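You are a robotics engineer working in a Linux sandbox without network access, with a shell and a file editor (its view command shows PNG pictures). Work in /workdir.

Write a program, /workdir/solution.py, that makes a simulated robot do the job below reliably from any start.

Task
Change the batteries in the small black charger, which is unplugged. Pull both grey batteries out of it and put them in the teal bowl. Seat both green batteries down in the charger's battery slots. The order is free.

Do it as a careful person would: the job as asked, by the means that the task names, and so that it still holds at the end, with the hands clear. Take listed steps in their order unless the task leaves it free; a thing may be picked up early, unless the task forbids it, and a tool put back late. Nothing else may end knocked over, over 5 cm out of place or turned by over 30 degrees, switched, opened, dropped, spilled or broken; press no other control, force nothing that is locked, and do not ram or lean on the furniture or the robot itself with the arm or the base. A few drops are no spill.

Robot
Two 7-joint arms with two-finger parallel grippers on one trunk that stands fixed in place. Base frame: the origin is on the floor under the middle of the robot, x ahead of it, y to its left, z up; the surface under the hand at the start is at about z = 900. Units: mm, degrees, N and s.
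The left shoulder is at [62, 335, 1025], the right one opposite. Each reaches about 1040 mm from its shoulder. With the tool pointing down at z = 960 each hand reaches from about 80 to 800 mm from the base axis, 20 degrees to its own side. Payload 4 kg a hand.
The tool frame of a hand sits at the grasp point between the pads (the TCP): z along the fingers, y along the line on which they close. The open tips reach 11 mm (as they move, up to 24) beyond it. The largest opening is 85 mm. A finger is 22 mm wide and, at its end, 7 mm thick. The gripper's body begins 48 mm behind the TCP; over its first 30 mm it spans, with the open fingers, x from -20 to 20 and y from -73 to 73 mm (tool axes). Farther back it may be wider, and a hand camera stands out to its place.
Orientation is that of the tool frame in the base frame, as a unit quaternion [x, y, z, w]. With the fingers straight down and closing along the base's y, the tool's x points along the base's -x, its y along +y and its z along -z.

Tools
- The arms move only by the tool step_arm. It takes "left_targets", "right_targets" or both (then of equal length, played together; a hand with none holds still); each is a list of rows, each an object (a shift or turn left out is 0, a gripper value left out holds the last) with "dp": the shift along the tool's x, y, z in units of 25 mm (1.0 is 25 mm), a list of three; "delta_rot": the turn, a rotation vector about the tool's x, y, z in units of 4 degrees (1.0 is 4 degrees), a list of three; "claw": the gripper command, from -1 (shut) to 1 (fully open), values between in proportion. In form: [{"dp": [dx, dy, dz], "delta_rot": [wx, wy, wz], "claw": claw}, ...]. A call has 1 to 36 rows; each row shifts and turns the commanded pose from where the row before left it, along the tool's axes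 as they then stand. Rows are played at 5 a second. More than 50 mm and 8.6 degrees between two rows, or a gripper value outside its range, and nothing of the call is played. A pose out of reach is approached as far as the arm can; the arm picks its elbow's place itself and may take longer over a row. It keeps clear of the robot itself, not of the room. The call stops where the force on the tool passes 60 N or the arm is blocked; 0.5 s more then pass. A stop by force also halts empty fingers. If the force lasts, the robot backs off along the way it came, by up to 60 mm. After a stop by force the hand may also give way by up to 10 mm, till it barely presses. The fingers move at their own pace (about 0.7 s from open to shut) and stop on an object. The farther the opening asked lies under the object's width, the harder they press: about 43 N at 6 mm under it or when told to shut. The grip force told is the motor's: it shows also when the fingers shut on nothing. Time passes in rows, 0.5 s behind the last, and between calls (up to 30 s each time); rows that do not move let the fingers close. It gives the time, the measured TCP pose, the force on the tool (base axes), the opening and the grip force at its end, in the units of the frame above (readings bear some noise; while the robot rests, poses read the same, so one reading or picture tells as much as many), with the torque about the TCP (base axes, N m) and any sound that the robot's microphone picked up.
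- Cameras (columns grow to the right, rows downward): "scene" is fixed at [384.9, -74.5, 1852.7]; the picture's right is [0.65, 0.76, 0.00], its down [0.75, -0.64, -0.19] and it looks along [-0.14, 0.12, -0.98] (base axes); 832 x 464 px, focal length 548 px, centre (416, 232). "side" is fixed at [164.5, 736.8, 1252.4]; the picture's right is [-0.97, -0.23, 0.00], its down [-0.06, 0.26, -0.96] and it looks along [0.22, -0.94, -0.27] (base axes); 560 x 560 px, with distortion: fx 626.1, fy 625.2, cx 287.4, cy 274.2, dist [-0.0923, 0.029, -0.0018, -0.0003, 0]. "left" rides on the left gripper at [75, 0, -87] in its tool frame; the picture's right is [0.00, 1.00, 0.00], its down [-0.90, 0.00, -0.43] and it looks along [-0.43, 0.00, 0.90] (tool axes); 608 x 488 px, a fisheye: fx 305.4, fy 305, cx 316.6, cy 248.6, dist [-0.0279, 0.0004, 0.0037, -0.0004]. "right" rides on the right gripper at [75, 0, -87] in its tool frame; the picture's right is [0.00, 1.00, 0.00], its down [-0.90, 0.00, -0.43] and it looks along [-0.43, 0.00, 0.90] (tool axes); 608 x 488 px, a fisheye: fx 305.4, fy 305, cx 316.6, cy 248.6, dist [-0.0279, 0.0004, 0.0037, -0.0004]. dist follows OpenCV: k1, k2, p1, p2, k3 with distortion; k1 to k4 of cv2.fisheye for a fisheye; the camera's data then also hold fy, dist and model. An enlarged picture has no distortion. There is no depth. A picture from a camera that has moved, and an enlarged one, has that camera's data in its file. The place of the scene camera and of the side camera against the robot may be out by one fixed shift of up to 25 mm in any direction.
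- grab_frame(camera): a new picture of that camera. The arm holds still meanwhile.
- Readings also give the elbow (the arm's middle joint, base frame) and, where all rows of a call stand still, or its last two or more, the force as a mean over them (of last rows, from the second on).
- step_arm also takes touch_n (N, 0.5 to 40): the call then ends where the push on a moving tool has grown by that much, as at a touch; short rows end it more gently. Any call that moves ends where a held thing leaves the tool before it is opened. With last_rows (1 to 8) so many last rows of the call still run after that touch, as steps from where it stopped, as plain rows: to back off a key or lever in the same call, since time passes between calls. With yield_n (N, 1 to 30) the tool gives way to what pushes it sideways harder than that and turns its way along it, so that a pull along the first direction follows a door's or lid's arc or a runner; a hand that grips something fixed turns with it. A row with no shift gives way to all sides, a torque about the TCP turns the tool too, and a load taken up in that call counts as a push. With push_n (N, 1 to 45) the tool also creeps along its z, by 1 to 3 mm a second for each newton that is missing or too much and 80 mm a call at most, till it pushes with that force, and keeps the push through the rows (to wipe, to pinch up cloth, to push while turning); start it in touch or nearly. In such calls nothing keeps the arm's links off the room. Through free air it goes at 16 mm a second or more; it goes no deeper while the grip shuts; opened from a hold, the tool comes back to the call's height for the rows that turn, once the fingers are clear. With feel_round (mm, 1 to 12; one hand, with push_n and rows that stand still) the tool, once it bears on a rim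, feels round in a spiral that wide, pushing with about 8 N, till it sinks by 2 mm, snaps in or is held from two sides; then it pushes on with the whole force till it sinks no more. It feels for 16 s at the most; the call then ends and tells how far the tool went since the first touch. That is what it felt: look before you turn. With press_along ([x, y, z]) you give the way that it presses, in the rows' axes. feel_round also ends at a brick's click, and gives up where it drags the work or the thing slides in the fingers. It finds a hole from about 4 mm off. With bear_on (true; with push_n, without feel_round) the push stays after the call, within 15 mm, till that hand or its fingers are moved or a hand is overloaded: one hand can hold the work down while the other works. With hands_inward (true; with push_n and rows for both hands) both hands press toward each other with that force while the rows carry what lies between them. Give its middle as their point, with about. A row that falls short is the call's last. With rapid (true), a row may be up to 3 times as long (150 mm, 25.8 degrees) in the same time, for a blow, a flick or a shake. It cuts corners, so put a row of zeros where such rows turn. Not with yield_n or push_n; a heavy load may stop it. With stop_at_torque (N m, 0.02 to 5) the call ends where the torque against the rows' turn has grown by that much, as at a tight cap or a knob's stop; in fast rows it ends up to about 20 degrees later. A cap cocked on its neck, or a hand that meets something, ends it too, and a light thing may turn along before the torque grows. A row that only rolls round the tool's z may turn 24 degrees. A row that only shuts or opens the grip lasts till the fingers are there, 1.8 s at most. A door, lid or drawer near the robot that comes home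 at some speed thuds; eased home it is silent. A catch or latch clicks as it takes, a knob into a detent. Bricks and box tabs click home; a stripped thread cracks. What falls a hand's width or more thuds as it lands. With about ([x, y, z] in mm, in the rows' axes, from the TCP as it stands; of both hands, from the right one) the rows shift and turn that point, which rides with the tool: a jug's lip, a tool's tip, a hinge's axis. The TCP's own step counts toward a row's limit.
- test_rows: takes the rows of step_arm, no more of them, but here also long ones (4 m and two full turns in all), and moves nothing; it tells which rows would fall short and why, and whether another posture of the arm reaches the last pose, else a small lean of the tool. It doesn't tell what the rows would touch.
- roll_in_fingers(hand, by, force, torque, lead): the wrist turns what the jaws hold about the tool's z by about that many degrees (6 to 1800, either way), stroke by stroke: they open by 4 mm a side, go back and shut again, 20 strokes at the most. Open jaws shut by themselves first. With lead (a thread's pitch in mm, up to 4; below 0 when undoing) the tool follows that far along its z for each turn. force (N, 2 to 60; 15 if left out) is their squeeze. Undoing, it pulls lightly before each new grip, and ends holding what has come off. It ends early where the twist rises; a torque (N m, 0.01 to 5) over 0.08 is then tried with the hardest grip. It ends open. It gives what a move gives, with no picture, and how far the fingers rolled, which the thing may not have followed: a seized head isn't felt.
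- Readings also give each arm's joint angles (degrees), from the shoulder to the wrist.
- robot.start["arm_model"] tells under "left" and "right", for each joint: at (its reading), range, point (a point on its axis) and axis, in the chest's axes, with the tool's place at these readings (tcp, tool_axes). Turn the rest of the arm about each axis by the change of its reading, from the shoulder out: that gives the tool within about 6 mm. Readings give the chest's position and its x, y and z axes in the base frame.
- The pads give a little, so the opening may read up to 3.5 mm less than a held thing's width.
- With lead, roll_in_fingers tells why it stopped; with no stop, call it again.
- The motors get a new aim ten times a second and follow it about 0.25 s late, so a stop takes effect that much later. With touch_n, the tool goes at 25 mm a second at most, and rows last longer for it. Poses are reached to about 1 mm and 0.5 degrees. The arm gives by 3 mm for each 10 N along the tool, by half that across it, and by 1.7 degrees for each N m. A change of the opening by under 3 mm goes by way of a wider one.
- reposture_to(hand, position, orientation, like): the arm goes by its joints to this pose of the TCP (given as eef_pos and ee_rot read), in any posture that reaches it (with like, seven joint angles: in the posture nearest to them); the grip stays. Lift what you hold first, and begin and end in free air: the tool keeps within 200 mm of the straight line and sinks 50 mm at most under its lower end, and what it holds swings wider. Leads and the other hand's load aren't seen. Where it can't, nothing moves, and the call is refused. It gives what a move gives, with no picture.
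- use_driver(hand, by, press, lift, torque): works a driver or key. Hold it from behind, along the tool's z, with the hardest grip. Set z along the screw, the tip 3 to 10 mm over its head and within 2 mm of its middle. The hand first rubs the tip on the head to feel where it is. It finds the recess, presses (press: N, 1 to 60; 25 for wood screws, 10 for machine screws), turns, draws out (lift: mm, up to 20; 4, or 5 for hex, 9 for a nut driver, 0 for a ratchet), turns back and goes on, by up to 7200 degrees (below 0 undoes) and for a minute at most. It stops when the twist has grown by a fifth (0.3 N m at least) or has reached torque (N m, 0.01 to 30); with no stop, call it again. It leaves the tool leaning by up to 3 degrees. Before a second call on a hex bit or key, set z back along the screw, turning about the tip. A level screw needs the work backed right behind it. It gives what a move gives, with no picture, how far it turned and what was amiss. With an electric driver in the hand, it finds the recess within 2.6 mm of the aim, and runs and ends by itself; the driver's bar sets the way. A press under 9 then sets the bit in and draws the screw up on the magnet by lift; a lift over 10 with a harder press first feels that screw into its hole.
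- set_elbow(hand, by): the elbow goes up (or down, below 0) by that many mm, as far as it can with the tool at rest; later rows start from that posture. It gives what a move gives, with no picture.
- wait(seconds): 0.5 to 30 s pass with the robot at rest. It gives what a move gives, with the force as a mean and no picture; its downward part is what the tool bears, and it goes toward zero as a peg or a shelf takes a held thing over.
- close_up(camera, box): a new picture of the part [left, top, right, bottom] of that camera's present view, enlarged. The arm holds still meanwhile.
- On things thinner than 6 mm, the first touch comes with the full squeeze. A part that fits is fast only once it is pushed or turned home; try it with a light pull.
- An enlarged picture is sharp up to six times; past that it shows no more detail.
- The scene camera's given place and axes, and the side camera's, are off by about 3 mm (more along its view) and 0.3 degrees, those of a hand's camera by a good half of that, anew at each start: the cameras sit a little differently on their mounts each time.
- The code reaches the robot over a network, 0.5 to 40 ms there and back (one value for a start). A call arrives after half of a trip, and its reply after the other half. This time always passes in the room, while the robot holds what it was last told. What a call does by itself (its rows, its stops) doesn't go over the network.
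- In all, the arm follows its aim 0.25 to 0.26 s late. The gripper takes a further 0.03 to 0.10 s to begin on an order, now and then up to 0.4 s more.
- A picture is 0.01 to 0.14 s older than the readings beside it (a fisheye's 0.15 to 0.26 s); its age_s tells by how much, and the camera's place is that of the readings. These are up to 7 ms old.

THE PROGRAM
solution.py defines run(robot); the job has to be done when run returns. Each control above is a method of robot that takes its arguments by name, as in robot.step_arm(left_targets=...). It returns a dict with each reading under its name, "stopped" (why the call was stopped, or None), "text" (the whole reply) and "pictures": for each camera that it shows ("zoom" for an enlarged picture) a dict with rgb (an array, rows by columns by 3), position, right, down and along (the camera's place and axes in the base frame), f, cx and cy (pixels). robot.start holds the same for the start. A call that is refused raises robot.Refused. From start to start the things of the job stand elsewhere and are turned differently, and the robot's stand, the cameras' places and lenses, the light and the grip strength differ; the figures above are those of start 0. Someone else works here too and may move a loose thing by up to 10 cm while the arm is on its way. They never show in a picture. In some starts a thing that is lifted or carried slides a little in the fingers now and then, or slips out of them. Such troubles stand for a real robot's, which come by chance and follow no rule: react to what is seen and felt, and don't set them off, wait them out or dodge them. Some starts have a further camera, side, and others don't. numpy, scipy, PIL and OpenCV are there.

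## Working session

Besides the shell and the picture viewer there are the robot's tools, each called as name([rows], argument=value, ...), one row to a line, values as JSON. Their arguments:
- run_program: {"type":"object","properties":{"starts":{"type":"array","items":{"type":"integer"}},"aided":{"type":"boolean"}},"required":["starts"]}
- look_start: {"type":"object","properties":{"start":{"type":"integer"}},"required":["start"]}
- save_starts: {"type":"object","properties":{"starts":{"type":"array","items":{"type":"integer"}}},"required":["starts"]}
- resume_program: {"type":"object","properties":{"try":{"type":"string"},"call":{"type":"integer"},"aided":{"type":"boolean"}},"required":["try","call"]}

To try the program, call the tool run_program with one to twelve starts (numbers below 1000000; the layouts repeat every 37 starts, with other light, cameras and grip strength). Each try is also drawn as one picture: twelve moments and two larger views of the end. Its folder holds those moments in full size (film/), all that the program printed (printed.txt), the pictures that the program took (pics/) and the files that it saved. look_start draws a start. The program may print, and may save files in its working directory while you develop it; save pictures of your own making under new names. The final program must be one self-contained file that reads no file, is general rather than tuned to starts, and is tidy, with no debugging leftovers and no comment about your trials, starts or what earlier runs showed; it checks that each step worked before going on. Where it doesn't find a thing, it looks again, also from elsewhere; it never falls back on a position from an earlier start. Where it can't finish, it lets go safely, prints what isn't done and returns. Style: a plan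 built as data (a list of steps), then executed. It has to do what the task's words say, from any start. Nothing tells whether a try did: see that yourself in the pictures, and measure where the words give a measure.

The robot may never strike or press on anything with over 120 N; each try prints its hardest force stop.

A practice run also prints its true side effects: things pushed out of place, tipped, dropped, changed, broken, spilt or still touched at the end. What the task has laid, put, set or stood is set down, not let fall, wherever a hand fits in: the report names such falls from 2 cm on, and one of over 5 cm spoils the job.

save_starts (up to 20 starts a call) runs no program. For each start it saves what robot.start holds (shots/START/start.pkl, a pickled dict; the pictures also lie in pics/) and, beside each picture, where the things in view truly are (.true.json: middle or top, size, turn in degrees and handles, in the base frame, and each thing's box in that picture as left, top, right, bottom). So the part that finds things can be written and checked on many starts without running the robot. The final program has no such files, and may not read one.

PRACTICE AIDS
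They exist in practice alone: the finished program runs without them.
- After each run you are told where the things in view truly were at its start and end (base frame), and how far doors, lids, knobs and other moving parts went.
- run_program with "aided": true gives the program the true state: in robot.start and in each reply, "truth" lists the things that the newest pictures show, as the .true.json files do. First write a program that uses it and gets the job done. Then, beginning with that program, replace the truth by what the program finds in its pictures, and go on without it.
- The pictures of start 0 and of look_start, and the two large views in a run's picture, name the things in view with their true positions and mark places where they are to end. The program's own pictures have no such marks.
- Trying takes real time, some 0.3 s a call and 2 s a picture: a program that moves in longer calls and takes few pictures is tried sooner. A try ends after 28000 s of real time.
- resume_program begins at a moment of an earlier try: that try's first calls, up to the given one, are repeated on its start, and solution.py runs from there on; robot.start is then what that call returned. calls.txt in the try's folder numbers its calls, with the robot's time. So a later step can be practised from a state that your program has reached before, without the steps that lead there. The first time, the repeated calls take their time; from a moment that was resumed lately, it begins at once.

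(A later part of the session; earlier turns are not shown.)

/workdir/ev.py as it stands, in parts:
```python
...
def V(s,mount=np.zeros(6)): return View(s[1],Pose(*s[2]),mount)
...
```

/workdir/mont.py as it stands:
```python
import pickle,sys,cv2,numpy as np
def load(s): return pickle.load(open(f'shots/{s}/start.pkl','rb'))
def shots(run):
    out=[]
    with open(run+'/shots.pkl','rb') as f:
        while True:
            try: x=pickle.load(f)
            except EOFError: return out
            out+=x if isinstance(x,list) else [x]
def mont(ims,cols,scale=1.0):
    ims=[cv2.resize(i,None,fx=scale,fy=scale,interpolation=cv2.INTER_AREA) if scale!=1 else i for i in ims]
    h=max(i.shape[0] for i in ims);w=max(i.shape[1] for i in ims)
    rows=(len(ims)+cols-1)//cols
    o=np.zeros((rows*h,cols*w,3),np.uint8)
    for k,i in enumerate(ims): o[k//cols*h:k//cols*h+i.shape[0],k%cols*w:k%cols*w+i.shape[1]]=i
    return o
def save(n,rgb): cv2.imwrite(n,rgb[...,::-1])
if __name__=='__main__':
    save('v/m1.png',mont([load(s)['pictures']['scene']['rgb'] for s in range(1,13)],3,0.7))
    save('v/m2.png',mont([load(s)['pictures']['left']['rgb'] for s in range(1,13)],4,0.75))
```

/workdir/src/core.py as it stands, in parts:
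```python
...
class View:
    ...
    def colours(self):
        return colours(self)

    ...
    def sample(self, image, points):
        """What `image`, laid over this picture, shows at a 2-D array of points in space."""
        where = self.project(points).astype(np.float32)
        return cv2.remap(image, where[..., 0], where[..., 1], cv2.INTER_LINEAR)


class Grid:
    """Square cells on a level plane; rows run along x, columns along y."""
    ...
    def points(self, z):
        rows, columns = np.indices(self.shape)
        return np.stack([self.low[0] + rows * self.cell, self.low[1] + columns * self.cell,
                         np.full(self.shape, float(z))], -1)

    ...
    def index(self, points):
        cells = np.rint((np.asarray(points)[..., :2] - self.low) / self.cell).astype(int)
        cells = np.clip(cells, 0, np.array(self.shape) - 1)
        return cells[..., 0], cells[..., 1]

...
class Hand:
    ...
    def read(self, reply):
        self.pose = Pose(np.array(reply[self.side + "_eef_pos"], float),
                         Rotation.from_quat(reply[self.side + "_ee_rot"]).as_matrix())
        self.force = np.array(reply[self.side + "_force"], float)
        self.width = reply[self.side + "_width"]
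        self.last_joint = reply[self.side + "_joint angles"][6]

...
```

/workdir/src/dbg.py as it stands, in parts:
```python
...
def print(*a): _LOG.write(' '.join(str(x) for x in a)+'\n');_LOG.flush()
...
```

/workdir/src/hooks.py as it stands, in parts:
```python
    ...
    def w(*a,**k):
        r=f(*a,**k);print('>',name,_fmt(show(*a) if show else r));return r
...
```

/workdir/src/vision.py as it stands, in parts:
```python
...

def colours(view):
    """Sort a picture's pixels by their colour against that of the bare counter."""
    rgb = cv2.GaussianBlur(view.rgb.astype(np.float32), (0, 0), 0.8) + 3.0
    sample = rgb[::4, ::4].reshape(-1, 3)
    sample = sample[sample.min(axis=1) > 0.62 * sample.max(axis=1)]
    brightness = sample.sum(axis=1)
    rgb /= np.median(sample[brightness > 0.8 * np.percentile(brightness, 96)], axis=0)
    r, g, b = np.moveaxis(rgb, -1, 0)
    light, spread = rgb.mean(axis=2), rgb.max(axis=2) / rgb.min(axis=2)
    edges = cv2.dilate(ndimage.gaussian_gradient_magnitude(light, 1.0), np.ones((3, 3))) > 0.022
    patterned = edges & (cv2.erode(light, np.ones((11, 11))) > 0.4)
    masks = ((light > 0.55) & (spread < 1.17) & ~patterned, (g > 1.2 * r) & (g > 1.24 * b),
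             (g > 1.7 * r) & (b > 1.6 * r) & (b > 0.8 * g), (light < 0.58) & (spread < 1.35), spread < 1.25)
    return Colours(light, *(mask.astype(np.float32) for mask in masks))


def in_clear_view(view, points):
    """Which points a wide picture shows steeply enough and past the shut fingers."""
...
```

```bash
cd /workdir && sh lg.sh runs/020_start42 150 | head -150 | cut -c1-170 | tail -90; cat src/dbg.py src/hooks.py; cat lg.sh brief.sh build.sh; cat ev.py
```

```text
> count_greys 2
 #70 t113.7 r n14 [270.5,-419.3,1150.4] yaw-49.9 [-0.2 -0.2] w0.1 J[2,-13,18,145] 
 #71 t116.3 l n10 [408,230.2,989.7] yaw50.0 [0. -0.1] w0.0 J[-37,30,-79,79] | Sl0.0 Sr0.0 ch(529,29,916)y-89t0
> see_battery (green,[361.64,180.65,907],[1,0,0])
> choose_grip Way(0,left,[353.6 180.6 927.5],y180,(26.00,14.00,([8,0,20.47],0.00)))
 #73 t118.9 l n9 [557.4,26.4,1043.5] [0.1 -0.1] w0.0 J[9,53,-71,123] 
 #75 t122.1 l n3 [537.1,30.5,1035.1] [0.1 -0.2] w0.0 J[7,51,-72,119] 
 #77 t123.7 l n4 [543.3,30.5,980.5] [0.1 -0.1] w0.0 J[5,54,-71,117] 
 #79 t127.5 l n15 [499.6,102.3,996.7] yaw90.8 [-0.1 -0.1] w0.0 J[-3,38,-57,35] 
 #81 t131.3 l n14 [419.7,31.6,997.1] yaw-179.2 [-0. 0.1] w0.0 J[17,28,-35,-54] 
> fit_mount ([-0.93,-2.39,3.93,-0.01,-0.13,0.05],0.26)
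 #83 t133.6 l n7 [354.2,179.4,963.1] yaw179.8 [-0.1 -0.2] w25.9 J[-5,11,-37,-36] 
> see_battery (green,[365.25,179.95,907],[1,-0.01,-0])
 #85 t134.8 l n2 [357.4,180.4,966.6] yaw179.8 [-0.1 -0.1] w25.9 J[-5,11,-37,-35] 
 #86 t137.1 l n9 [357.8,180.8,926.8] yaw179.8 [-0.1 -0.1] w25.9 J[-3,15,-36,-39] 
 #87 t138.8 l n4 [357.9,180.8,927.1] yaw179.4 [-0.1 -0.1] w14.0 J[-3,15,-36,-38] | gr(365,181,907)y89t1
 #88 t140.4 l n5 [358.4,181.1,952.7] yaw179.5 [-0.1 -0.2] w14.0 J[-4,13,-36,-36] | gr(366,181,932)y89t1
 #89 t146.1 l n26 [540.4,45.1,1005.9] [0.1 -15.3] w14.0 J[0,43,-67,109] | gr(538,45,984)y-90t15
> see_charger ([536.45,29.65,931],[1,0.01,-0])
> spot_held ([8.49,0,20.35],-1.29)
 #91 t148.3 l n6 [541.2,41.5,974.9] [0.1 -16.4] w14.0 J[1,44,-65,106] | gr(540,41,953)y-90t16
> see_charger ([536.45,29.3,931],[1,0.02,-0])
> spot_held ([8.12,0,20.33],-1.31)
 #93 t149.7 l n2 [540.7,40.5,974.9] [0.1 -16.4] w14.0 J[1,44,-65,106] | gr(539,40,953)y-90t16
 #94 t150.6 l n2 [539.7,40.9,974.9] [0.1 -16.4] w14.0 J[1,44,-65,106] | gr(538,41,953)y-90t16
 #95 t153.4 l n13 [539.5,42.4,959] [0.1 -16.4] w14.0 J[1,45,-65,104] TOUCH | gr(538,42,937)y-90t16
 #96 t155.1 l n6 [534.9,42.3,959.6] [0.1 -16.4] w14.0 J[1,44,-66,103] | ch(528,29,916)y-89t0 gr(533,42,938)y-90t16
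 #97 t156.7 l n4 [534.9,42.3,959.6] [0.1 -16.4] w17.6 J[1,44,-66,103] | gr(534,42,935)y-89t11
 #98 t158.2 l n5 [526.8,41.2,984.1] [0.1 -16.4] w17.6 J[1,42,-67,105] 
 #99 t159.8 l n5 [556.7,29.8,997.7] [0.1 0.1] w17.6 J[7,53,-66,121] 
> see_charger ([534.52,29.54,931],[1,0.02,-0])
> green_in (green,[535.66,42.23,931],[-1,-0.04,0])
 #101 t161.7 l n5 [543,42.1,972.9] [0.1 0. ] w0.2 J[4,52,-66,119] 
 #102 t164.7 l n19 [542.4,42.1,961.5] [-0.1 -0.2] w0.2 J[3,53,-67,118] TOUCH | Sl1.4 gr(535,42,931)y-89t2
 #103 t165.6 l n2 [542.8,42.3,971] yaw1.1 [0.1 0.1] w0.2 J[3,52,-67,118] 
> press -0.47
 #104 t166.6 l n2 [521.7,41.8,972.7] yaw1.1 [0.1 0. ] w0.2 J[2,51,-68,115] 
 #105 t169.1 l n14 [521.6,41.4,961.4] yaw1.1 [0.1 0.1] w0.2 J[2,51,-67,115] TOUCH | ch(528,30,916)y-89t0 gr(535,42,931)y-89t4
 #106 t170.0 l n2 [521.6,41.9,971.4] yaw1.1 [0.1 0.1] w0.2 J[2,51,-67,115] 
> press -0.57
DBG press 0.7 -0.5 -0.6
 #107 t171.9 l n7 [396.3,86.7,991.2] yaw1.1 [-0. 0.1] w0.2 J[-9,38,-77,106] 
> see_battery (green,[330.51,83.67,907],[1,0,-0])
> choose_grip Way(37.6,left,[350.1 85.8 926.9],y-2,(26.00,14.00,None))
 #109 t174.3 l n7 [368.3,89.7,959] yaw-1.3 [-5.6 30. ] w25.9 J[-10,56,-76,117] 
> see_battery (green,[329.66,83.97,907],[1,-0.01,-0])
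 #111 t176.8 l n9 [350,85.8,928.6] yaw-1.3 [-5.6 30. ] w25.9 J[-10,57,-75,115] 
 #112 t178.4 l n4 [350,85.8,928.6] yaw-1.3 [-5.6 30. ] w13.9 J[-10,57,-75,115] | gr(331,84,907)y89t0
 #113 t179.9 l n5 [363,87.3,949.8] yaw-1.3 [-5.6 30. ] w13.9 J[-10,56,-75,116] | gr(344,85,928)y89t0
seat a green battery in the right slot: there is no free place for the battery
 #114 t181.3 l n4 [377.7,90.6,976.6] yaw-1.3 [-5.6 30. ] w13.9 J[-10,55,-76,118] | gr(359,89,955)y89t0
seat a green battery in the right slot: there is no free place for the battery
 #115 t182.7 l n4 [393.8,93.6,1001.2] yaw-1.3 [-5.6 30. ] w13.9 J[-9,55,-76,119] | gr(375,91,980)y89t0
seat a green battery in the right slot: there is no free place for the battery
 #116 t184.0 l n4 [407.8,96.4,1026.3] yaw-1.4 [-5.4 30. ] w13.9 J[-8,54,-76,120] | gr(389,94,1005)y89t0
seat a green battery in the right slot: there is no free place for the battery
 #117 t185.4 l n4 [422.5,99.3,1052.7] yaw-1.3 [-5.5 30. ] w13.9 J[-6,53,-76,122] | gr(404,97,1031)y89t0
seat a green battery in the right slot: there is no free place for the battery
 #118 t186.8 l n4 [438.5,101.6,1079.9] yaw-1.3 [-5.5 30. ] w13.9 J[-4,53,-75,123] | gr(420,99,1058)y89t0
Not done: seat a green battery in the right slot (there is no free place for the battery).
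check the charger and the bowl: there is no free place for the battery
 #119 t188.2 l n4 [451.3,104.5,1101.1] yaw-1.3 [-5.3 30. ] w13.9 J[4,45,-44,138] ['left hand out of reach,approached as far as the arm can: row 4 (row
getting clear: the left hand did not arrive (out of reach)
check the charger and the bowl: there is no free place for the battery
 #120 t189.0 l n4 [451.2,105,1102] yaw-1.2 [-5.4 30. ] w13.9 J[6,43,-35,142] ['left hand out of reach,approached as far as the arm can: row 1 (row 1: 
getting clear: the left hand did not arrive (out of reach)
check the charger and the bowl: there is no free place for the battery
 #121 t189.7 l n4 [452.1,105,1104] yaw-1.5 [-5.9 29.8] w13.9 J[6,43,-37,142] ['left hand out of reach,approached as far as the arm can: row 1 (row 1: 
getting clear: the left hand did not arrive (out of reach)
check the charger and the bowl: there is no free place for the battery
 #122 t190.5 l n4 [453.8,105.7,1105.5] yaw-1.5 [-5.9 29.7] w13.9 J[6,43,-37,142] ['left hand out of reach,approached as far as the arm can: row 1 (row
getting clear: the left hand did not arrive (out of reach)
check the charger and the bowl: there is no free place for the battery
 #123 t191.4 l n4 [456.7,107.3,1112.7] yaw-1.1 [-7.3 28.2] w13.9 J[2,44,-47,138] ['left hand out of reach,approached as far as the arm can: row 2 (row
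getting clear: the left hand did not arrive (out of reach)
Not done: check the charger and the bowl (there is no free place for the battery).
take the hands away: there is no free place for the battery
 #124 t192.2 l n4 [457.9,108.5,1116.1] [-7.3 28.2] w13.9 J[4,42,-39,141] ['left hand out of reach,approached as far as the arm can: row 1 (row 1: join
getting clear: the left hand did not arrive (out of reach)
take the hands away: there is no free place for the battery
 #125 t193.0 l n4 [457.9,108.1,1116.9] yaw-1.1 [-7.3 28.2] w13.9 J[4,42,-39,142] ['left hand out of reach,approached as far as the arm can: row 1 (row
getting clear: the left hand did not arrive (out of reach)
take the hands away: there is no free place for the battery
 #126 t193.8 l n4 [459.1,108.8,1118.4] [-7.8 27.5] w13.9 J[4,42,-39,142] ['left hand out of reach,approached as far as the arm can: row 1 (row 1: join
getting clear: the left hand did not arrive (out of reach)
take the hands away: there is no free place for the battery
 #127 t194.6 l n4 [459.1,109.1,1119.4] [-7.8 27.6] w13.9 J[5,41,-37,143] ['left hand out of reach,approached as far as the arm can: row 1 (row 1: join
getting clear: the left hand did not arrive (out of reach)
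take the hands away: there is no free place for the battery
 #128 t195.3 l n4 [460.2,110,1120.8] [-7.8 27.5] w13.9 J[5,42,-36,143] ['left hand out of reach,approached as far as the arm can: row 1 (row 1: joint 

# ---- development aids
import pickle
SHOTS=[]
_LOG=open('log.txt','w')
def print(*a): _LOG.write(' '.join(str(x) for x in a)+'\n');_LOG.flush()
SPY=[]
def keep(tag,view):
    with open('shots.pkl','ab') as f: pickle.dump((tag,view.picture,tuple(view.tool),SPY[0].truth),f)
    print('  shot',len(SHOTS),tag);SHOTS.append(tag)
    return view
class Spy:
    def __init__(s,robot,verbose=True):
        SPY.append(s);s.r=robot;s.start=robot.start;s.Refused=robot.Refused;s.truth=robot.start.get('truth') or [];s.verbose=verbose;s.n=0;s.seen=set()
    def __getattr__(s,name):
        def call(**k):
            d=getattr(s.r,name)(**k);s.n+=1
            if d.get('truth'): s.truth=d['truth']
            s.last=d
            if s.verbose and name=='step_arm':
                side='left' if 'left_targets' in k else 'right'
                R=Rotation.from_quat(d[side+'_ee_rot']).as_matrix();y,l=yaw_and_lean(R)
                extra=[x for x in d['text'].split('\n') if 'sound' in x or 'reach' in x or 'heard' in x]
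                st=d['stopped'];st='TOUCH' if st and 'as much as' in st else (st or '')[:70]
                print(f"  #{s.n} t{d['time_s']} {side[0]} n{len(k[side+'_targets'])} {d[side+'_eef_pos']} yaw{y:.1f} lean{np.round(np.degrees(l[:2]),1)} F{d[side+'_force']} w{d[side+'_width']} J{[int(d[side+'_joint angles'][i]) for i in (0,1,2,6)]} {st} {extra or ''}",s.brief())
            return d
        return call
    def brief(s):
        ab={'spent battery':'sp','rechargeable battery':'gr','battery charger':'ch','teal baby bowl':'bw'}
        cur=set()
        for t in s.truth:
            if t['name'] in ab: cur.add(f"{ab[t['name']]}{tuple(int(v) for v in t['centre'])}y{t['yaw']:.0f}t{t['tilt']}".replace(' ',''))
            elif 'spring' in t['name']: cur.add(f"S{t['name'][16]}{abs(t['now'])}")
        new=sorted(cur-s.seen);s.seen=cur
        return '| '+' '.join(new) if new else ''
    def T(s,name): return [t for t in s.truth if t['name']==name]
def resumed(robot,side,lift=0):
    h=Hand.__new__(Hand);h.robot=robot;h.side=side;h.mount=np.zeros(6);h.read(robot.start);h.aim=h.pose
    if lift:
        try: h.move(raised(h.pose,lift),rest=2)
        except Setback: pass
    robot.start={**(robot.last if lift else robot.start),'pictures':robot.grab_frame(camera=side)['pictures']};return Hand(robot,side)

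import traceback,time as _time
def _wrap_look(name):
    f=getattr(Hand,name)
    def g(s,*a,**k):
        v=f(s,*a,**k);fr=[x.name for x in traceback.extract_stack()[:-1] if x.name not in('g','<module>','run','carry_out','w')][-2:]
        with open('shots.pkl','ab') as fh: pickle.dump(('_'.join(fr)+'_'+s.side,v.picture,tuple(v.tool),SPY[0].truth,s.mount),fh)
        print('  shot',len(SHOTS),*fr);SHOTS.append(1)
        return v
    setattr(Hand,name,g)
_wrap_look('look');_wrap_look('look_closely')
def _fmt(x):
    if isinstance(x,Way): return f'Way({x.cost:.1f},{x.hand.side},{np.round(x.pose.p,1)},y{yaw_and_lean(x.pose.R)[0]:.0f},{_fmt(x.detail)})'
    if isinstance(x,np.ndarray): return str(np.round(x,2).tolist())
    if isinstance(x,tuple): return '('+','.join(_fmt(y) for y in x)+')'
    if isinstance(x,(float,np.floating)): return f'{x:.2f}'
    if isinstance(x,Hand): return x.side
    if isinstance(x,View): return 'view'
    return str(x)
def _trace(owner,name,show=None):
    f=owner[name] if isinstance(owner,dict) else getattr(owner,name)
    def w(*a,**k):
        r=f(*a,**k);print('>',name,_fmt(show(*a) if show else r));return r
    if isinstance(owner,dict): owner[name]=w
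    else: setattr(owner,name,w)
for _n in('choose_pull','choose_grip','see_battery','press','count_greys','green_in'): _trace(Job,_n)
for _n in('fit_mount','spot_held','greys_in_bowl'): _trace(globals(),_n)
_trace(Job,'see_charger',lambda s,*a:s.counter.charger)
_trace(Job,'see_bowl',lambda s,*a:s.counter.bowl)
_trace(Job,'survey',lambda s,*a:(s.counter.charger,s.counter.bowl,*s.counter.loose))
_run=run
def run(robot):
    t0=_time.process_time();spy=Spy(robot)
    try: _run(spy)
    except Exception: print(traceback.format_exc());raise
    print('END calls',spy.n,'shots',len(SHOTS),'cpu',round(_time.process_time()-t0),'t',spy.last['time_s'])
grep -v '^  shot' $1/log.txt | sed 's/yaw-\?0\.[0-9] //; s/y-\?90t0//g; s/  */ /g; s/, /,/g; s/ F\[[^]]*\]//; s/lean\[ */[/; s/\.0\([],]\)/\1/g' | cut -c1-${2:-170}
for r in "$@"; do echo "== $r"; grep -E "^(DBG|END|Not done|Traceback|getting|[a-z].*: |.*Error)|heard|held thing|fit_mount|greys_in" $r/log.txt | cut -c1-170 | sed 's/\.0\([],]\)/\1/g'; done
cd /workdir
if [ "$1" = final ]; then cat src/core.py src/vision.py src/job.py > solution.py; else cat src/core.py src/vision.py src/job.py src/dbg.py src/hooks.py > solution.py; fi
python3 -m py_compile solution.py && python3 -m pyflakes solution.py 2>/dev/null
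import glob,time,sys,pickle
from mont import shots,mont,save,load
exec(open('src/core.py').read()+open('src/vision.py').read()+open('src/job.py').read())
np.set_printoptions(precision=2,suppress=True,linewidth=170)
def V(s,mount=np.zeros(6)): return View(s[1],Pose(*s[2]),mount)
def TT(s,n): return [t for t in s[3] if t['name']==n]
class Fake:
    def __init__(s,n): s.start=load(n)
```

```bash
cd /workdir && cat t10.py; cat t4.py; ls runs/020_start42 shots | head -80
```

```text
from ev import *
ims=[]
for r in sys.argv[1:]:
    S=[s for s in shots(r) if 'survey' in s[0]][:8];vs=[V(s) for s in S]
    t0=time.time();c=Counter(vs);G=c.GRID
    pts=G.points(900)
    can=c.charger.middle+[-183,-300,0]
    if len(S[0])>3:
        tc=[t for s in S for t in TT(s,'empty drink can')]
        if tc: can=np.array(tc[0]['centre'],float)
    ring=np.array([can+33*heading(a) for a in range(0,360,15)])
    print(r,round(time.time()-t0,1),'can edge from clutter: max',c.from_clutter[G.index(ring)].max().round(),'min',c.from_clutter[G.index(ring)].min().round())
    b=np.nan_to_num(vote(vs,G,'bare',900));I=(np.dstack([b,b,b])*220).astype(np.uint8)
    I[abs(c.from_clutter)<2.5]=(255,0,0);I[G.index(np.array([can+33*heading(a) for a in range(0,360,2)]))]=(0,200,255);ims.append(I[::-1,::-1].copy())
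save('v/a.png',mont(ims,3,.8))
from ev import *
for r in ['runs/008_start7']+sorted(glob.glob('runs/015_*')):
    S=[s for s in shots(r) if s[0].startswith('survey')];vs=[V(s) for s in S]
    t0=time.time();c=Counter(vs);t1=time.time()
    print(r,round(t1-t0,1),c.charger,c.bowl,[(b.kind,b.middle,b.plus) for b in c.loose])
    j=Job(Fake(0));j.counter=c
    w=j.choose_pull([-1,1],'grey');t2=time.time()
    print('  pull',round(t2-t1,1),w.hand.side,round(w.cost,1),w.detail)
    w2=cheapest(j.ways_into_bowl(w.hand,w.detail[2],1),'');y,l=yaw_and_lean(w2.pose.R);print('  bowl',round(w2.cost,1),w2.pose.p,round(y),np.degrees(l))
    for b in c.loose:
        t0=time.time();w=j.choose_grip(b,j.hands);y,l=yaw_and_lean(w.pose.R)
        print('  grip',round(time.time()-t0,1),w.hand.side,round(w.cost,1),w.pose.p,round(y),np.degrees(l),w.detail)
runs/020_start42:
calls.txt
film
film.png
log.txt
pics
printed.txt
shots.pkl
solution.py

shots:
0
1
10
11
12
13
14
15
16
17
18
19
2
20
21
22
23
24
25
26
27
28
29
3
30
31
32
33
34
35
36
4
5
6
7
8
9
```

```bash
cd /workdir && python3 t10.py runs/020_start42 && cp v/a.png v/b.png && sh lg.sh runs/020_start42 400 | grep survey; ls shots/5/pics; cat shots/5/pics/*scene*.true.json | python3 -c "
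import json,sys
d=json.load(sys.stdin)
for t in (d if isinstance(d,list) else d.get('things',d)): print(t)
" | cut -c1-250
```

```text
runs/020_start42 6.1 can edge from clutter: max 4.0 min -21.0
> survey (([531.21,30.45,931],[1,0.06,-0]),[384,-78,904],(green,[364.53,181.4,907],[1,-0.02,-0]),(green,[329.89,84.66,907],[1,-0.02,-0]))
000_left.json
000_left.png
000_left.true.json
000_right.json
000_right.png
000_right.true.json
000_scene.json
000_scene.png
000_scene.true.json
000_side.json
000_side.png
000_side.true.json
{'name': 'spent battery', 'centre': [537.0, 18.0, 932.0], 'size': [14.0, 50.0, 14.0], 'yaw': 90.0, 'tilt': 0, 'foot_top_z': [925.0, 939.0], 'box': [403, 157, 413, 184]}
{'name': 'teal baby bowl', 'centre': [387.0, -77.0, 921.0], 'size': [112.0, 112.0, 41.0], 'yaw': -159.0, 'tilt': 0, 'foot_top_z': [900.0, 941.0], 'box': [438, 213, 504, 275]}
{'name': 'spent battery', 'centre': [537.0, 42.0, 932.0], 'size': [14.0, 50.0, 14.0], 'yaw': 90.0, 'tilt': 0, 'foot_top_z': [925.0, 939.0], 'box': [390, 158, 400, 185]}
{'name': 'rechargeable battery', 'centre': [331.0, 84.0, 907.0], 'size': [14.0, 50.0, 14.0], 'yaw': 90.0, 'tilt': 0, 'foot_top_z': [900.0, 914.0], 'box': [374, 273, 383, 303]}
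{'name': 'battery charger bay', 'top': [537.0, 30.0, 921.0], 'size': [50.0, 54.0], 'yaw': -90.0}
{'name': 'rechargeable battery', 'centre': [365.0, 180.0, 907.0], 'size': [14.0, 50.0, 14.0], 'yaw': 90.0, 'tilt': 0, 'foot_top_z': [900.0, 914.0], 'box': [317, 258, 325, 288]}
{'name': 'iron heat dial', 'centre': [590.0, 285.0, 979.0], 'handles': [[590.0, 285.0, 980.0]], 'moves': 'turns', 'axis': [0.0, 0.0, -1.0], 'pivot': [590.0, 285.0, 974.0], 'now': 0.0, 'shut_open': [0.0, 270.0]}
{'name': 'empty drink can', 'centre': [350.0, -270.0, 957.0], 'size': [66.0, 66.0, 115.0], 'yaw': 90.0, 'tilt': 0, 'foot_top_z': [900.0, 1015.0], 'box': [565, 222, 622, 279]}
{'name': 'battery charger right contact spring', 'centre': [565.0, 17.0, 928.0], 'moves': 'slides', 'axis': [1.0, 0.0, 0.0], 'now': 0.9, 'shut_open': [0.0, 4.0], 'box': [401, 155, 415, 162]}
{'name': 'battery charger', 'centre': [530.0, 30.0, 916.0], 'size': [75.0, 105.0, 32.0], 'yaw': -90.0, 'tilt': 0, 'foot_top_z': [900.0, 932.0], 'box': [380, 151, 424, 209]}
{'name': 'iron', 'centre': [590.0, 300.0, 976.0], 'size': [280.0, 115.0, 151.0], 'yaw': -90.0, 'tilt': 0, 'foot_top_z': [900.0, 1052.0], 'handles': [[590.0, 290.0, 1029.0]], 'box': [178, 112, 330, 188]}
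{'name': 'battery charger left contact spring', 'centre': [565.0, 43.0, 928.0], 'moves': 'slides', 'axis': [1.0, 0.0, 0.0], 'now': 0.9, 'shut_open': [0.0, 4.0], 'box': [386, 156, 400, 163]}
{'name': 'battery charger cord', 'centre': [624.0, 14.0, 922.0], 'corners': [[582.0, 30.0, 908.0], [605.0, -15.0, 936.0], [681.0, 30.0, 933.0], [681.0, 30.0, 933.0]], 'top_z': 946.0, 'box': [389, 105, 425, 151]}
{'name': 'can crusher lever', 'centre': [538.0, -450.0, 1153.0], 'handles': [[436.0, -450.0, 1277.0]], 'moves': 'turns', 'axis': [0.0, 1.0, 0.0], 'pivot': [680.0, -450.0, 986.0], 'now': 50.0, 'shut_open': [-8.0, 50.0], 'box': [762, 59, 832, 87]}
{'name': 'battery charger plug', 'centre': [710.0, 30.0, 921.0], 'size': [36.0, 40.0, 43.0], 'yaw': -90.0, 'tilt': 2, 'foot_top_z': [899.0, 944.0], 'box': [386, 81, 405, 108]}
{'name': 'nappy unit top drawer', 'centre': [442.0, 254.0, 758.0], 'handles': [[227.0, 254.0, 784.0]], 'moves': 'slides', 'axis': [-1.0, 0.0, 0.0], 'now': 0.0, 'shut_open': [0.0, 400.0], 'box': [151, 348, 439, 376]}
```

View /workdir/v/b.png

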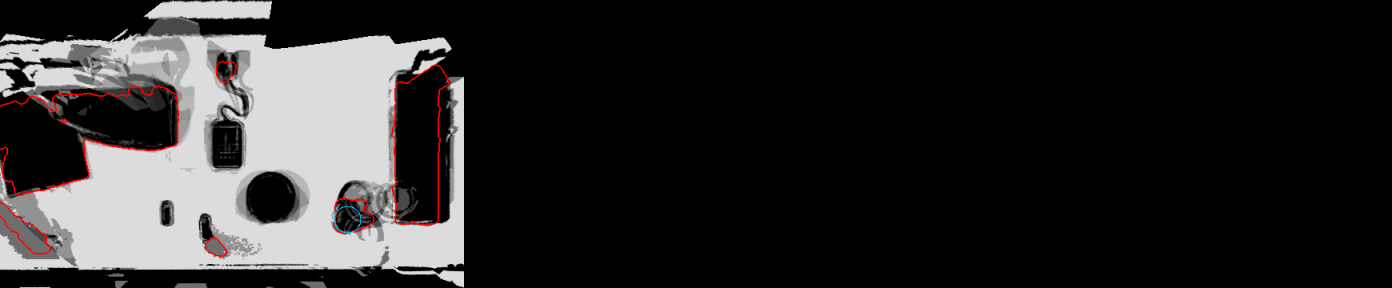

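View /workdir/runs/020_start42/film.png

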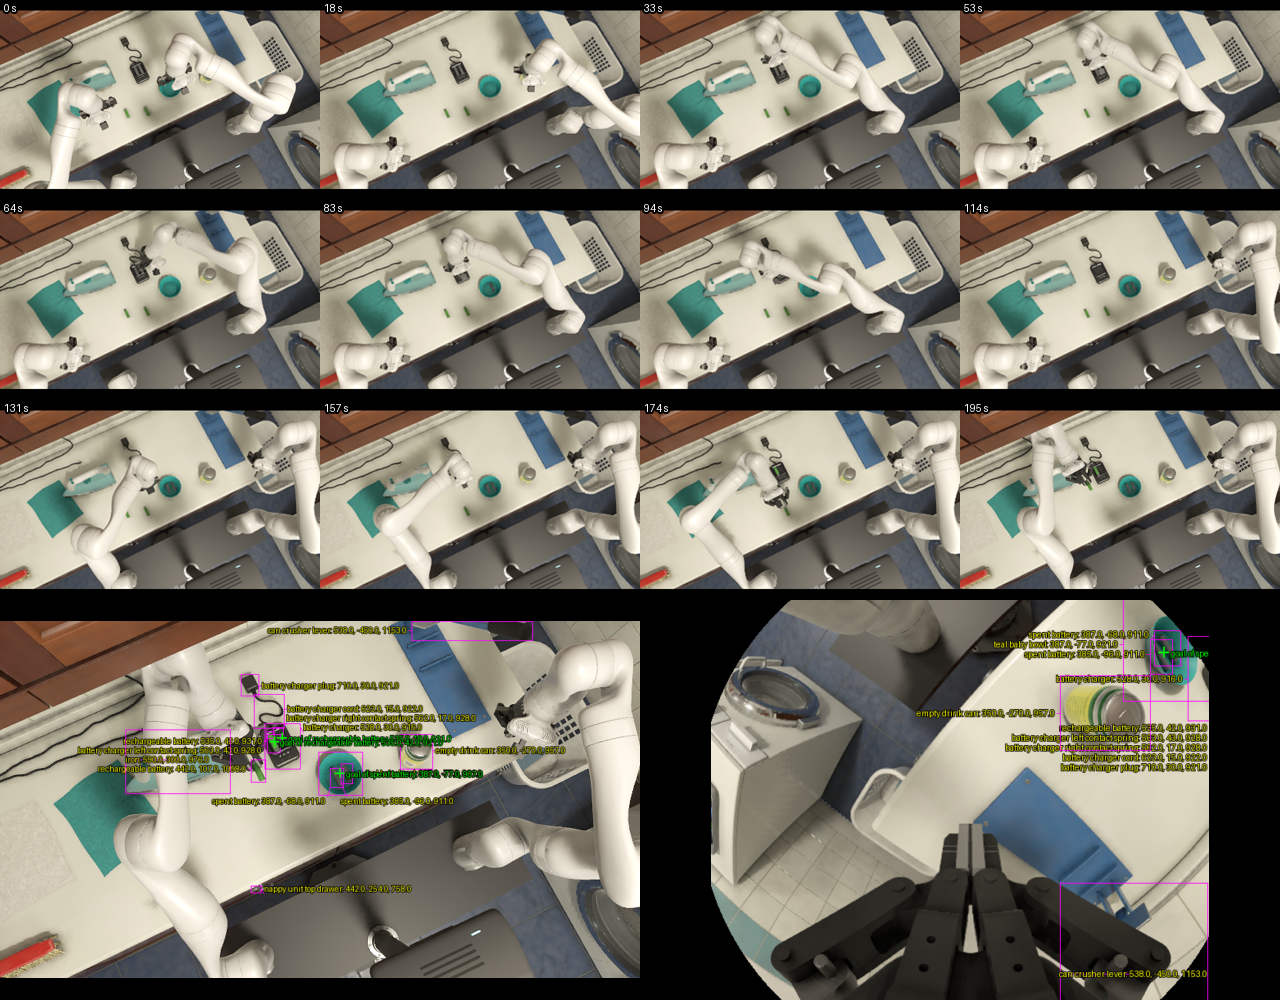

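```bash
cd /workdir && cat > t15.py <<'E'
from ev import *
r=sys.argv[1]
S=[s for s in shots(r) if 'survey' in s[0]][:8];vs=[V(s) for s in S]
G=Grid((180,-200),(600,350),1.5);pts=G.points(900)
ims=[]
for v in vs:
    I=v.sample(v.rgb,pts).copy();m=in_clear_view(v,pts);b=v.sample(v.colours.bare,pts)>.5
    I[m&~b]=(I[m&~b]*.5+np.array([127,0,0])).astype(np.uint8);I[~m]//=3
    ims.append(I[::-1,::-1].copy())
save('v/a.png',mont(ims,4,1))
E
python3 t15.py runs/020_start42
```

```text
(no output)
```

View /workdir/v/a.png

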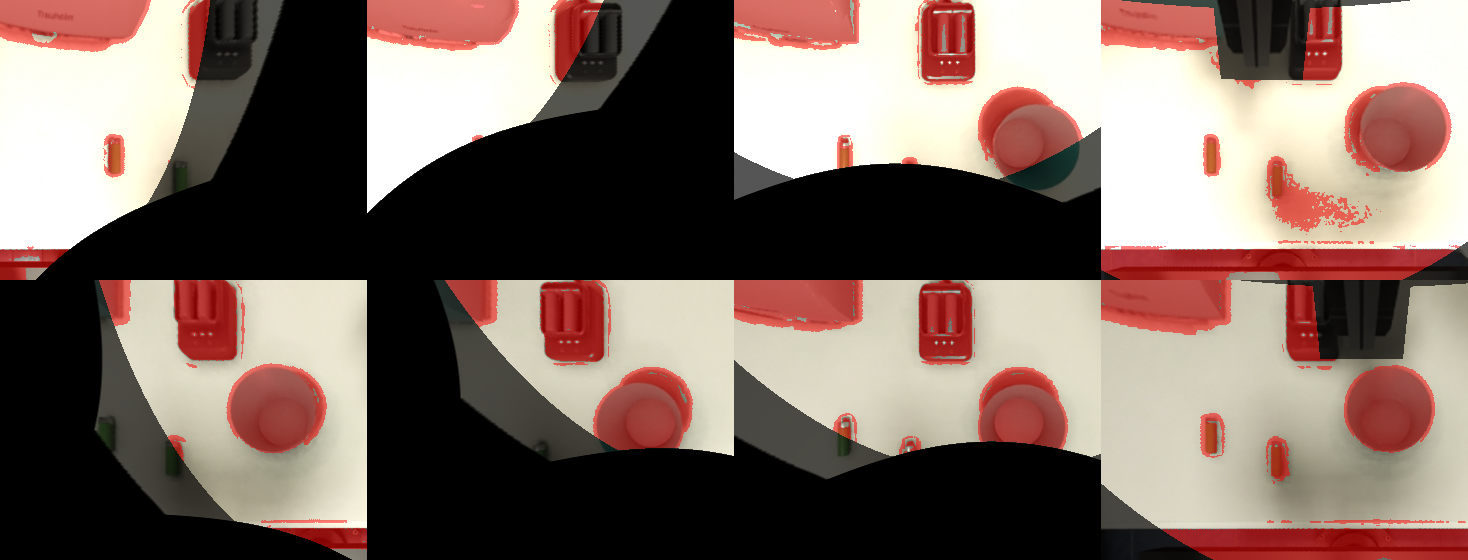

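```bash
cd /workdir && cat > t16.py <<'E'
from ev import *
for r in sorted(glob.glob('runs/0*_start*')):
    try: S=[s for s in shots(r) if 'survey' in s[0]][:8]
    except Exception as e: continue
    if len(S)<8: continue
    out=[]
    for s in (S[3],S[7]):
        rgb=cv2.GaussianBlur(s[1]['rgb'].astype(np.float32),(0,0),.8)+3
        a=rgb[::4,::4].reshape(-1,3);a=a[a.min(1)>.62*a.max(1)];b=a.sum(1)
        top=a[b>.8*np.percentile(b,96)];w=np.median(top,0)
        u=a[(b>.6*np.percentile(b,96))&(a.max(1)<250)]
        t=np.median(u/u.mean(1,keepdims=True),0)
        out.append(f"{w.round()} clip{(top.max(1)>253).mean():.2f} n{len(u)} {(t/(w/w.mean())).round(2)}")
    print(r[5:],*out,sep='  ')
E
python3 t16.py
```

```text
008_start7  [200. 199. 191.] clip0.00 n9442 [1. 1. 1.]  [193. 199. 191.] clip0.00 n9543 [1. 1. 1.]
015_start45  [224. 229. 222.] clip0.01 n7546 [1. 1. 1.]  [257. 257. 247.] clip0.62 n3725 [1.02 0.99 0.98]
015_start49  [214. 200. 178.] clip0.00 n7423 [1. 1. 1.]  [257. 252. 223.] clip0.56 n4244 [1.01 1.   0.98]
015_start51  [205. 197. 179.] clip0.00 n8653 [1. 1. 1.]  [207. 200. 183.] clip0.00 n8622 [1. 1. 1.]
015_start53  [202. 206. 196.] clip0.00 n8860 [1. 1. 1.]  [211. 221. 218.] clip0.00 n8969 [1. 1. 1.]
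015_start59  [211. 208. 207.] clip0.00 n8708 [1. 1. 1.]  [202. 209. 206.] clip0.00 n8793 [1. 1. 1.]
015_start61  [218. 205. 185.] clip0.00 n8717 [1. 1. 1.]  [221. 215. 197.] clip0.00 n8657 [1. 1. 1.]
017_start61  [227. 214. 193.] clip0.01 n8638 [1. 1. 1.]  [217. 212. 194.] clip0.00 n8674 [1. 1. 1.]
018_start40  [245. 247. 236.] clip0.41 n5922 [1. 1. 1.]  [202. 206. 197.] clip0.00 n9025 [1. 1. 1.]
018_start61  [227. 214. 193.] clip0.01 n8620 [1. 1. 1.]  [217. 212. 194.] clip0.00 n8650 [1. 1. 1.]
019_start41  [216. 212. 199.] clip0.00 n10038 [1. 1. 1.]  [212. 219. 213.] clip0.00 n10151 [1. 1. 1.]
019_start44  [216. 216. 202.] clip0.00 n9878 [1. 1. 1.]  [236. 234. 216.] clip0.09 n8796 [1. 1. 1.]
019_start66  [207. 215. 217.] clip0.00 n8862 [1. 1. 1.]  [209. 214. 207.] clip0.00 n8679 [1. 1. 1.]
019_start77  [230. 223. 209.] clip0.02 n8704 [1. 1. 1.]  [207. 206. 194.] clip0.00 n8802 [1. 1. 1.]
020_start39  [200. 197. 183.] clip0.00 n8710 [1. 1. 1.]  [199. 196. 185.] clip0.00 n8876 [1. 1. 1.]
020_start42  [258. 257. 240.] clip0.81 n3536 [1.06 1.01 0.93]  [205. 201. 181.] clip0.00 n9620 [1. 1. 1.]
020_start43  [224. 222. 205.] clip0.00 n7743 [1. 1. 1.]  [216. 204. 187.] clip0.00 n7909 [1. 1. 1.]
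020_start46  [187. 186. 178.] clip0.00 n9436 [1. 1. 1.]  [196. 200. 193.] clip0.00 n9452 [1. 1. 1.]
020_start47  [236. 233. 224.] clip0.01 n8636 [1. 1. 1.]  [256. 249. 235.] clip0.57 n4800 [1. 1. 1.]
020_start48  [212. 214. 207.] clip0.00 n9850 [1. 1. 1.]  [193. 199. 195.] clip0.00 n9850 [1. 1. 1.]
```

```bash
cd /workdir && python3 - <<'E'
p='src/vision.py';s=open(p).read()
old=s[s.index('    rgb = cv2.GaussianBlur(view.rgb'):s.index('    edges = cv2.dilate')]
new='''    rgb = cv2.GaussianBlur(view.rgb.astype(np.float32), (0, 0), 0.8) + 3.0
    burnt_out = (rgb.max(axis=2) > 250.0) & (rgb.min(axis=2) > 210.0)
    rgb /= counter_colour(rgb)
    r, g, b = np.moveaxis(rgb, -1, 0)
    light, spread = rgb.mean(axis=2), np.where(burnt_out, 1.0, rgb.max(axis=2) / rgb.min(axis=2))
'''
s=s.replace(old,new)
s=s.replace('''def colours(view):''','''def counter_colour(rgb):
    """The colour of the bright, pale part of a picture, with its tint taken from where it is not burnt out."""
    pale = rgb[::4, ::4].reshape(-1, 3)
    pale = pale[pale.min(axis=1) > 0.62 * pale.max(axis=1)]
    brightness = pale.mean(axis=1)
    top = np.percentile(brightness, 96)
    tinted = (brightness > 0.6 * top) & (pale.max(axis=1) < 250.0)
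    tint = np.median((pale / brightness[:, None])[tinted], axis=0) if tinted.any() else np.ones(3, np.float32)
    return tint * np.median(brightness[brightness > 0.8 * top])


def colours(view):''')
open(p,'w').write(s)
E
python3 t10.py runs/020_* runs/019_* runs/015_start45 runs/015_start49; cat t14.py t13.py
```

```text
runs/020_start39 5.5 can edge from clutter: max 4.0 min -35.0
runs/020_start42 5.5 can edge from clutter: max 4.0 min -21.0
runs/020_start43 6.0 can edge from clutter: max 4.0 min -43.0
runs/020_start46 7.1 can edge from clutter: max 6.0 min -26.0
runs/020_start47 5.3 can edge from clutter: max 4.0 min -33.0
runs/020_start48 5.8 can edge from clutter: max 4.0 min -28.0
runs/019_start41 6.2 can edge from clutter: max 8.0 min -20.0
runs/019_start44 6.6 can edge from clutter: max 8.0 min -22.0
runs/019_start66 7.2 can edge from clutter: max 4.0 min -32.0
runs/019_start77 8.7 can edge from clutter: max 4.0 min -30.0
runs/015_start45 6.4 can edge from clutter: max 2.0 min -24.0
runs/015_start49 6.9 can edge from clutter: max 2.0 min -29.0
from ev import *
for r in sys.argv[1:]:
  for i,s in enumerate(shots(r)):
    v=V(s,s[4])
    if s[0].startswith('fill_slot_lay_in'):
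        t=[t for t in TT(s,'rechargeable battery') if np.linalg.norm(np.array(t['centre'])-v.tool.p)<30]
        if not t: continue
        m=v.tool.R.T@(np.array(t[0]['centre'])-v.tool.p);pitch=15. if m[2]>23 and 'start41' in r else 0.
        h=spot_held(v,Hold(np.array([4,0,{0:20.5,15:24.}[pitch]]),pitch));print(r[9:],i,'true',m,'seen',h and (h.middle,round(h.pitch,1)))
    if s[0].endswith(('count_greys_left','count_greys_right')): print(r[9:],i,'greys',round(greys_in_bowl(v,np.array(TT(s,'teal baby bowl')[0]['centre'],float)),2))
from t12 import *
ac=np.arange(-12,12.1,.25);al=np.arange(-4,20,.25)
def prof(l,a,b): return l[(al>=a)&(al<=b)].mean(0)
def f_old(l):
    g=lambda a,b:np.abs(np.diff(np.minimum(prof(l,a,b),1.1)[abs(ac)<=9.5][::2])).sum();return g(1.5,5.5)-g(14,18)
def f_glint(l):
    p=prof(l,1.5,5.);p=p[abs(ac)<=7.0]
    # highest peak above the lower ground on both of its sides
    return np.max(np.minimum(p-np.minimum.accumulate(p),p-np.minimum.accumulate(p[::-1])[::-1]))/p.mean()
flip={4,5,13,18,37,57}
Cs=sorted(C,key=lambda c:c[2])
for f in(f_old,f_glint):
    A=np.array([[f(c[6][0][0]),f(c[6][1][0])][::-1 if k in flip else 1] for k,c in enumerate(Cs)])
    print(f.__name__,'cap',np.sort(A[:,0])[:8],'flat',np.sort(A[:,1])[-8:],'margin',np.sort(A[:,0]-A[:,1])[:8],A[sorted(flip)].T,A[:4].T)
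def mk(a,b,w):
    def f(l):
        p=prof(l,a,b);p=p[abs(ac)<=w]
        return np.max(np.minimum(p-np.minimum.accumulate(p),p-np.minimum.accumulate(p[::-1])[::-1]))/p.mean()
    return f
over=np.array([abs(c[2])<.2 for c in Cs])
for a,b,w in((1.5,5,7),(1.5,5,8.5),(2,6,8.5),(2.5,6,9),(1,4,8.5),(2,6,10)):
    f=mk(a,b,w);A=np.array([[f(c[6][0][0]),f(c[6][1][0])][::-1 if k in flip else 1] for k,c in enumerate(Cs)])
    print((a,b,w),'overhead cap',np.sort(A[over,0])[:4],'flat',np.sort(A[over,1])[-3:],'oblique cap',np.sort(A[~over,0])[:4],'flat',np.sort(A[~over,1])[-3:])
def f(l):
    p=prof(l,1,4);p=p[abs(ac)<=7];return np.max(np.minimum(p-np.minimum.accumulate(p),p-np.minimum.accumulate(p[::-1])[::-1]))/(p.mean()+.2)
A=np.array([[f(c[6][0][0]),f(c[6][1][0])][::-1 if k in flip else 1] for k,c in enumerate(Cs)]);print('final',np.sort(A[over,0])[:4],np.sort(A[over,1])[-3:],np.sort(A[:,0]-A[:,1])[:4])
```

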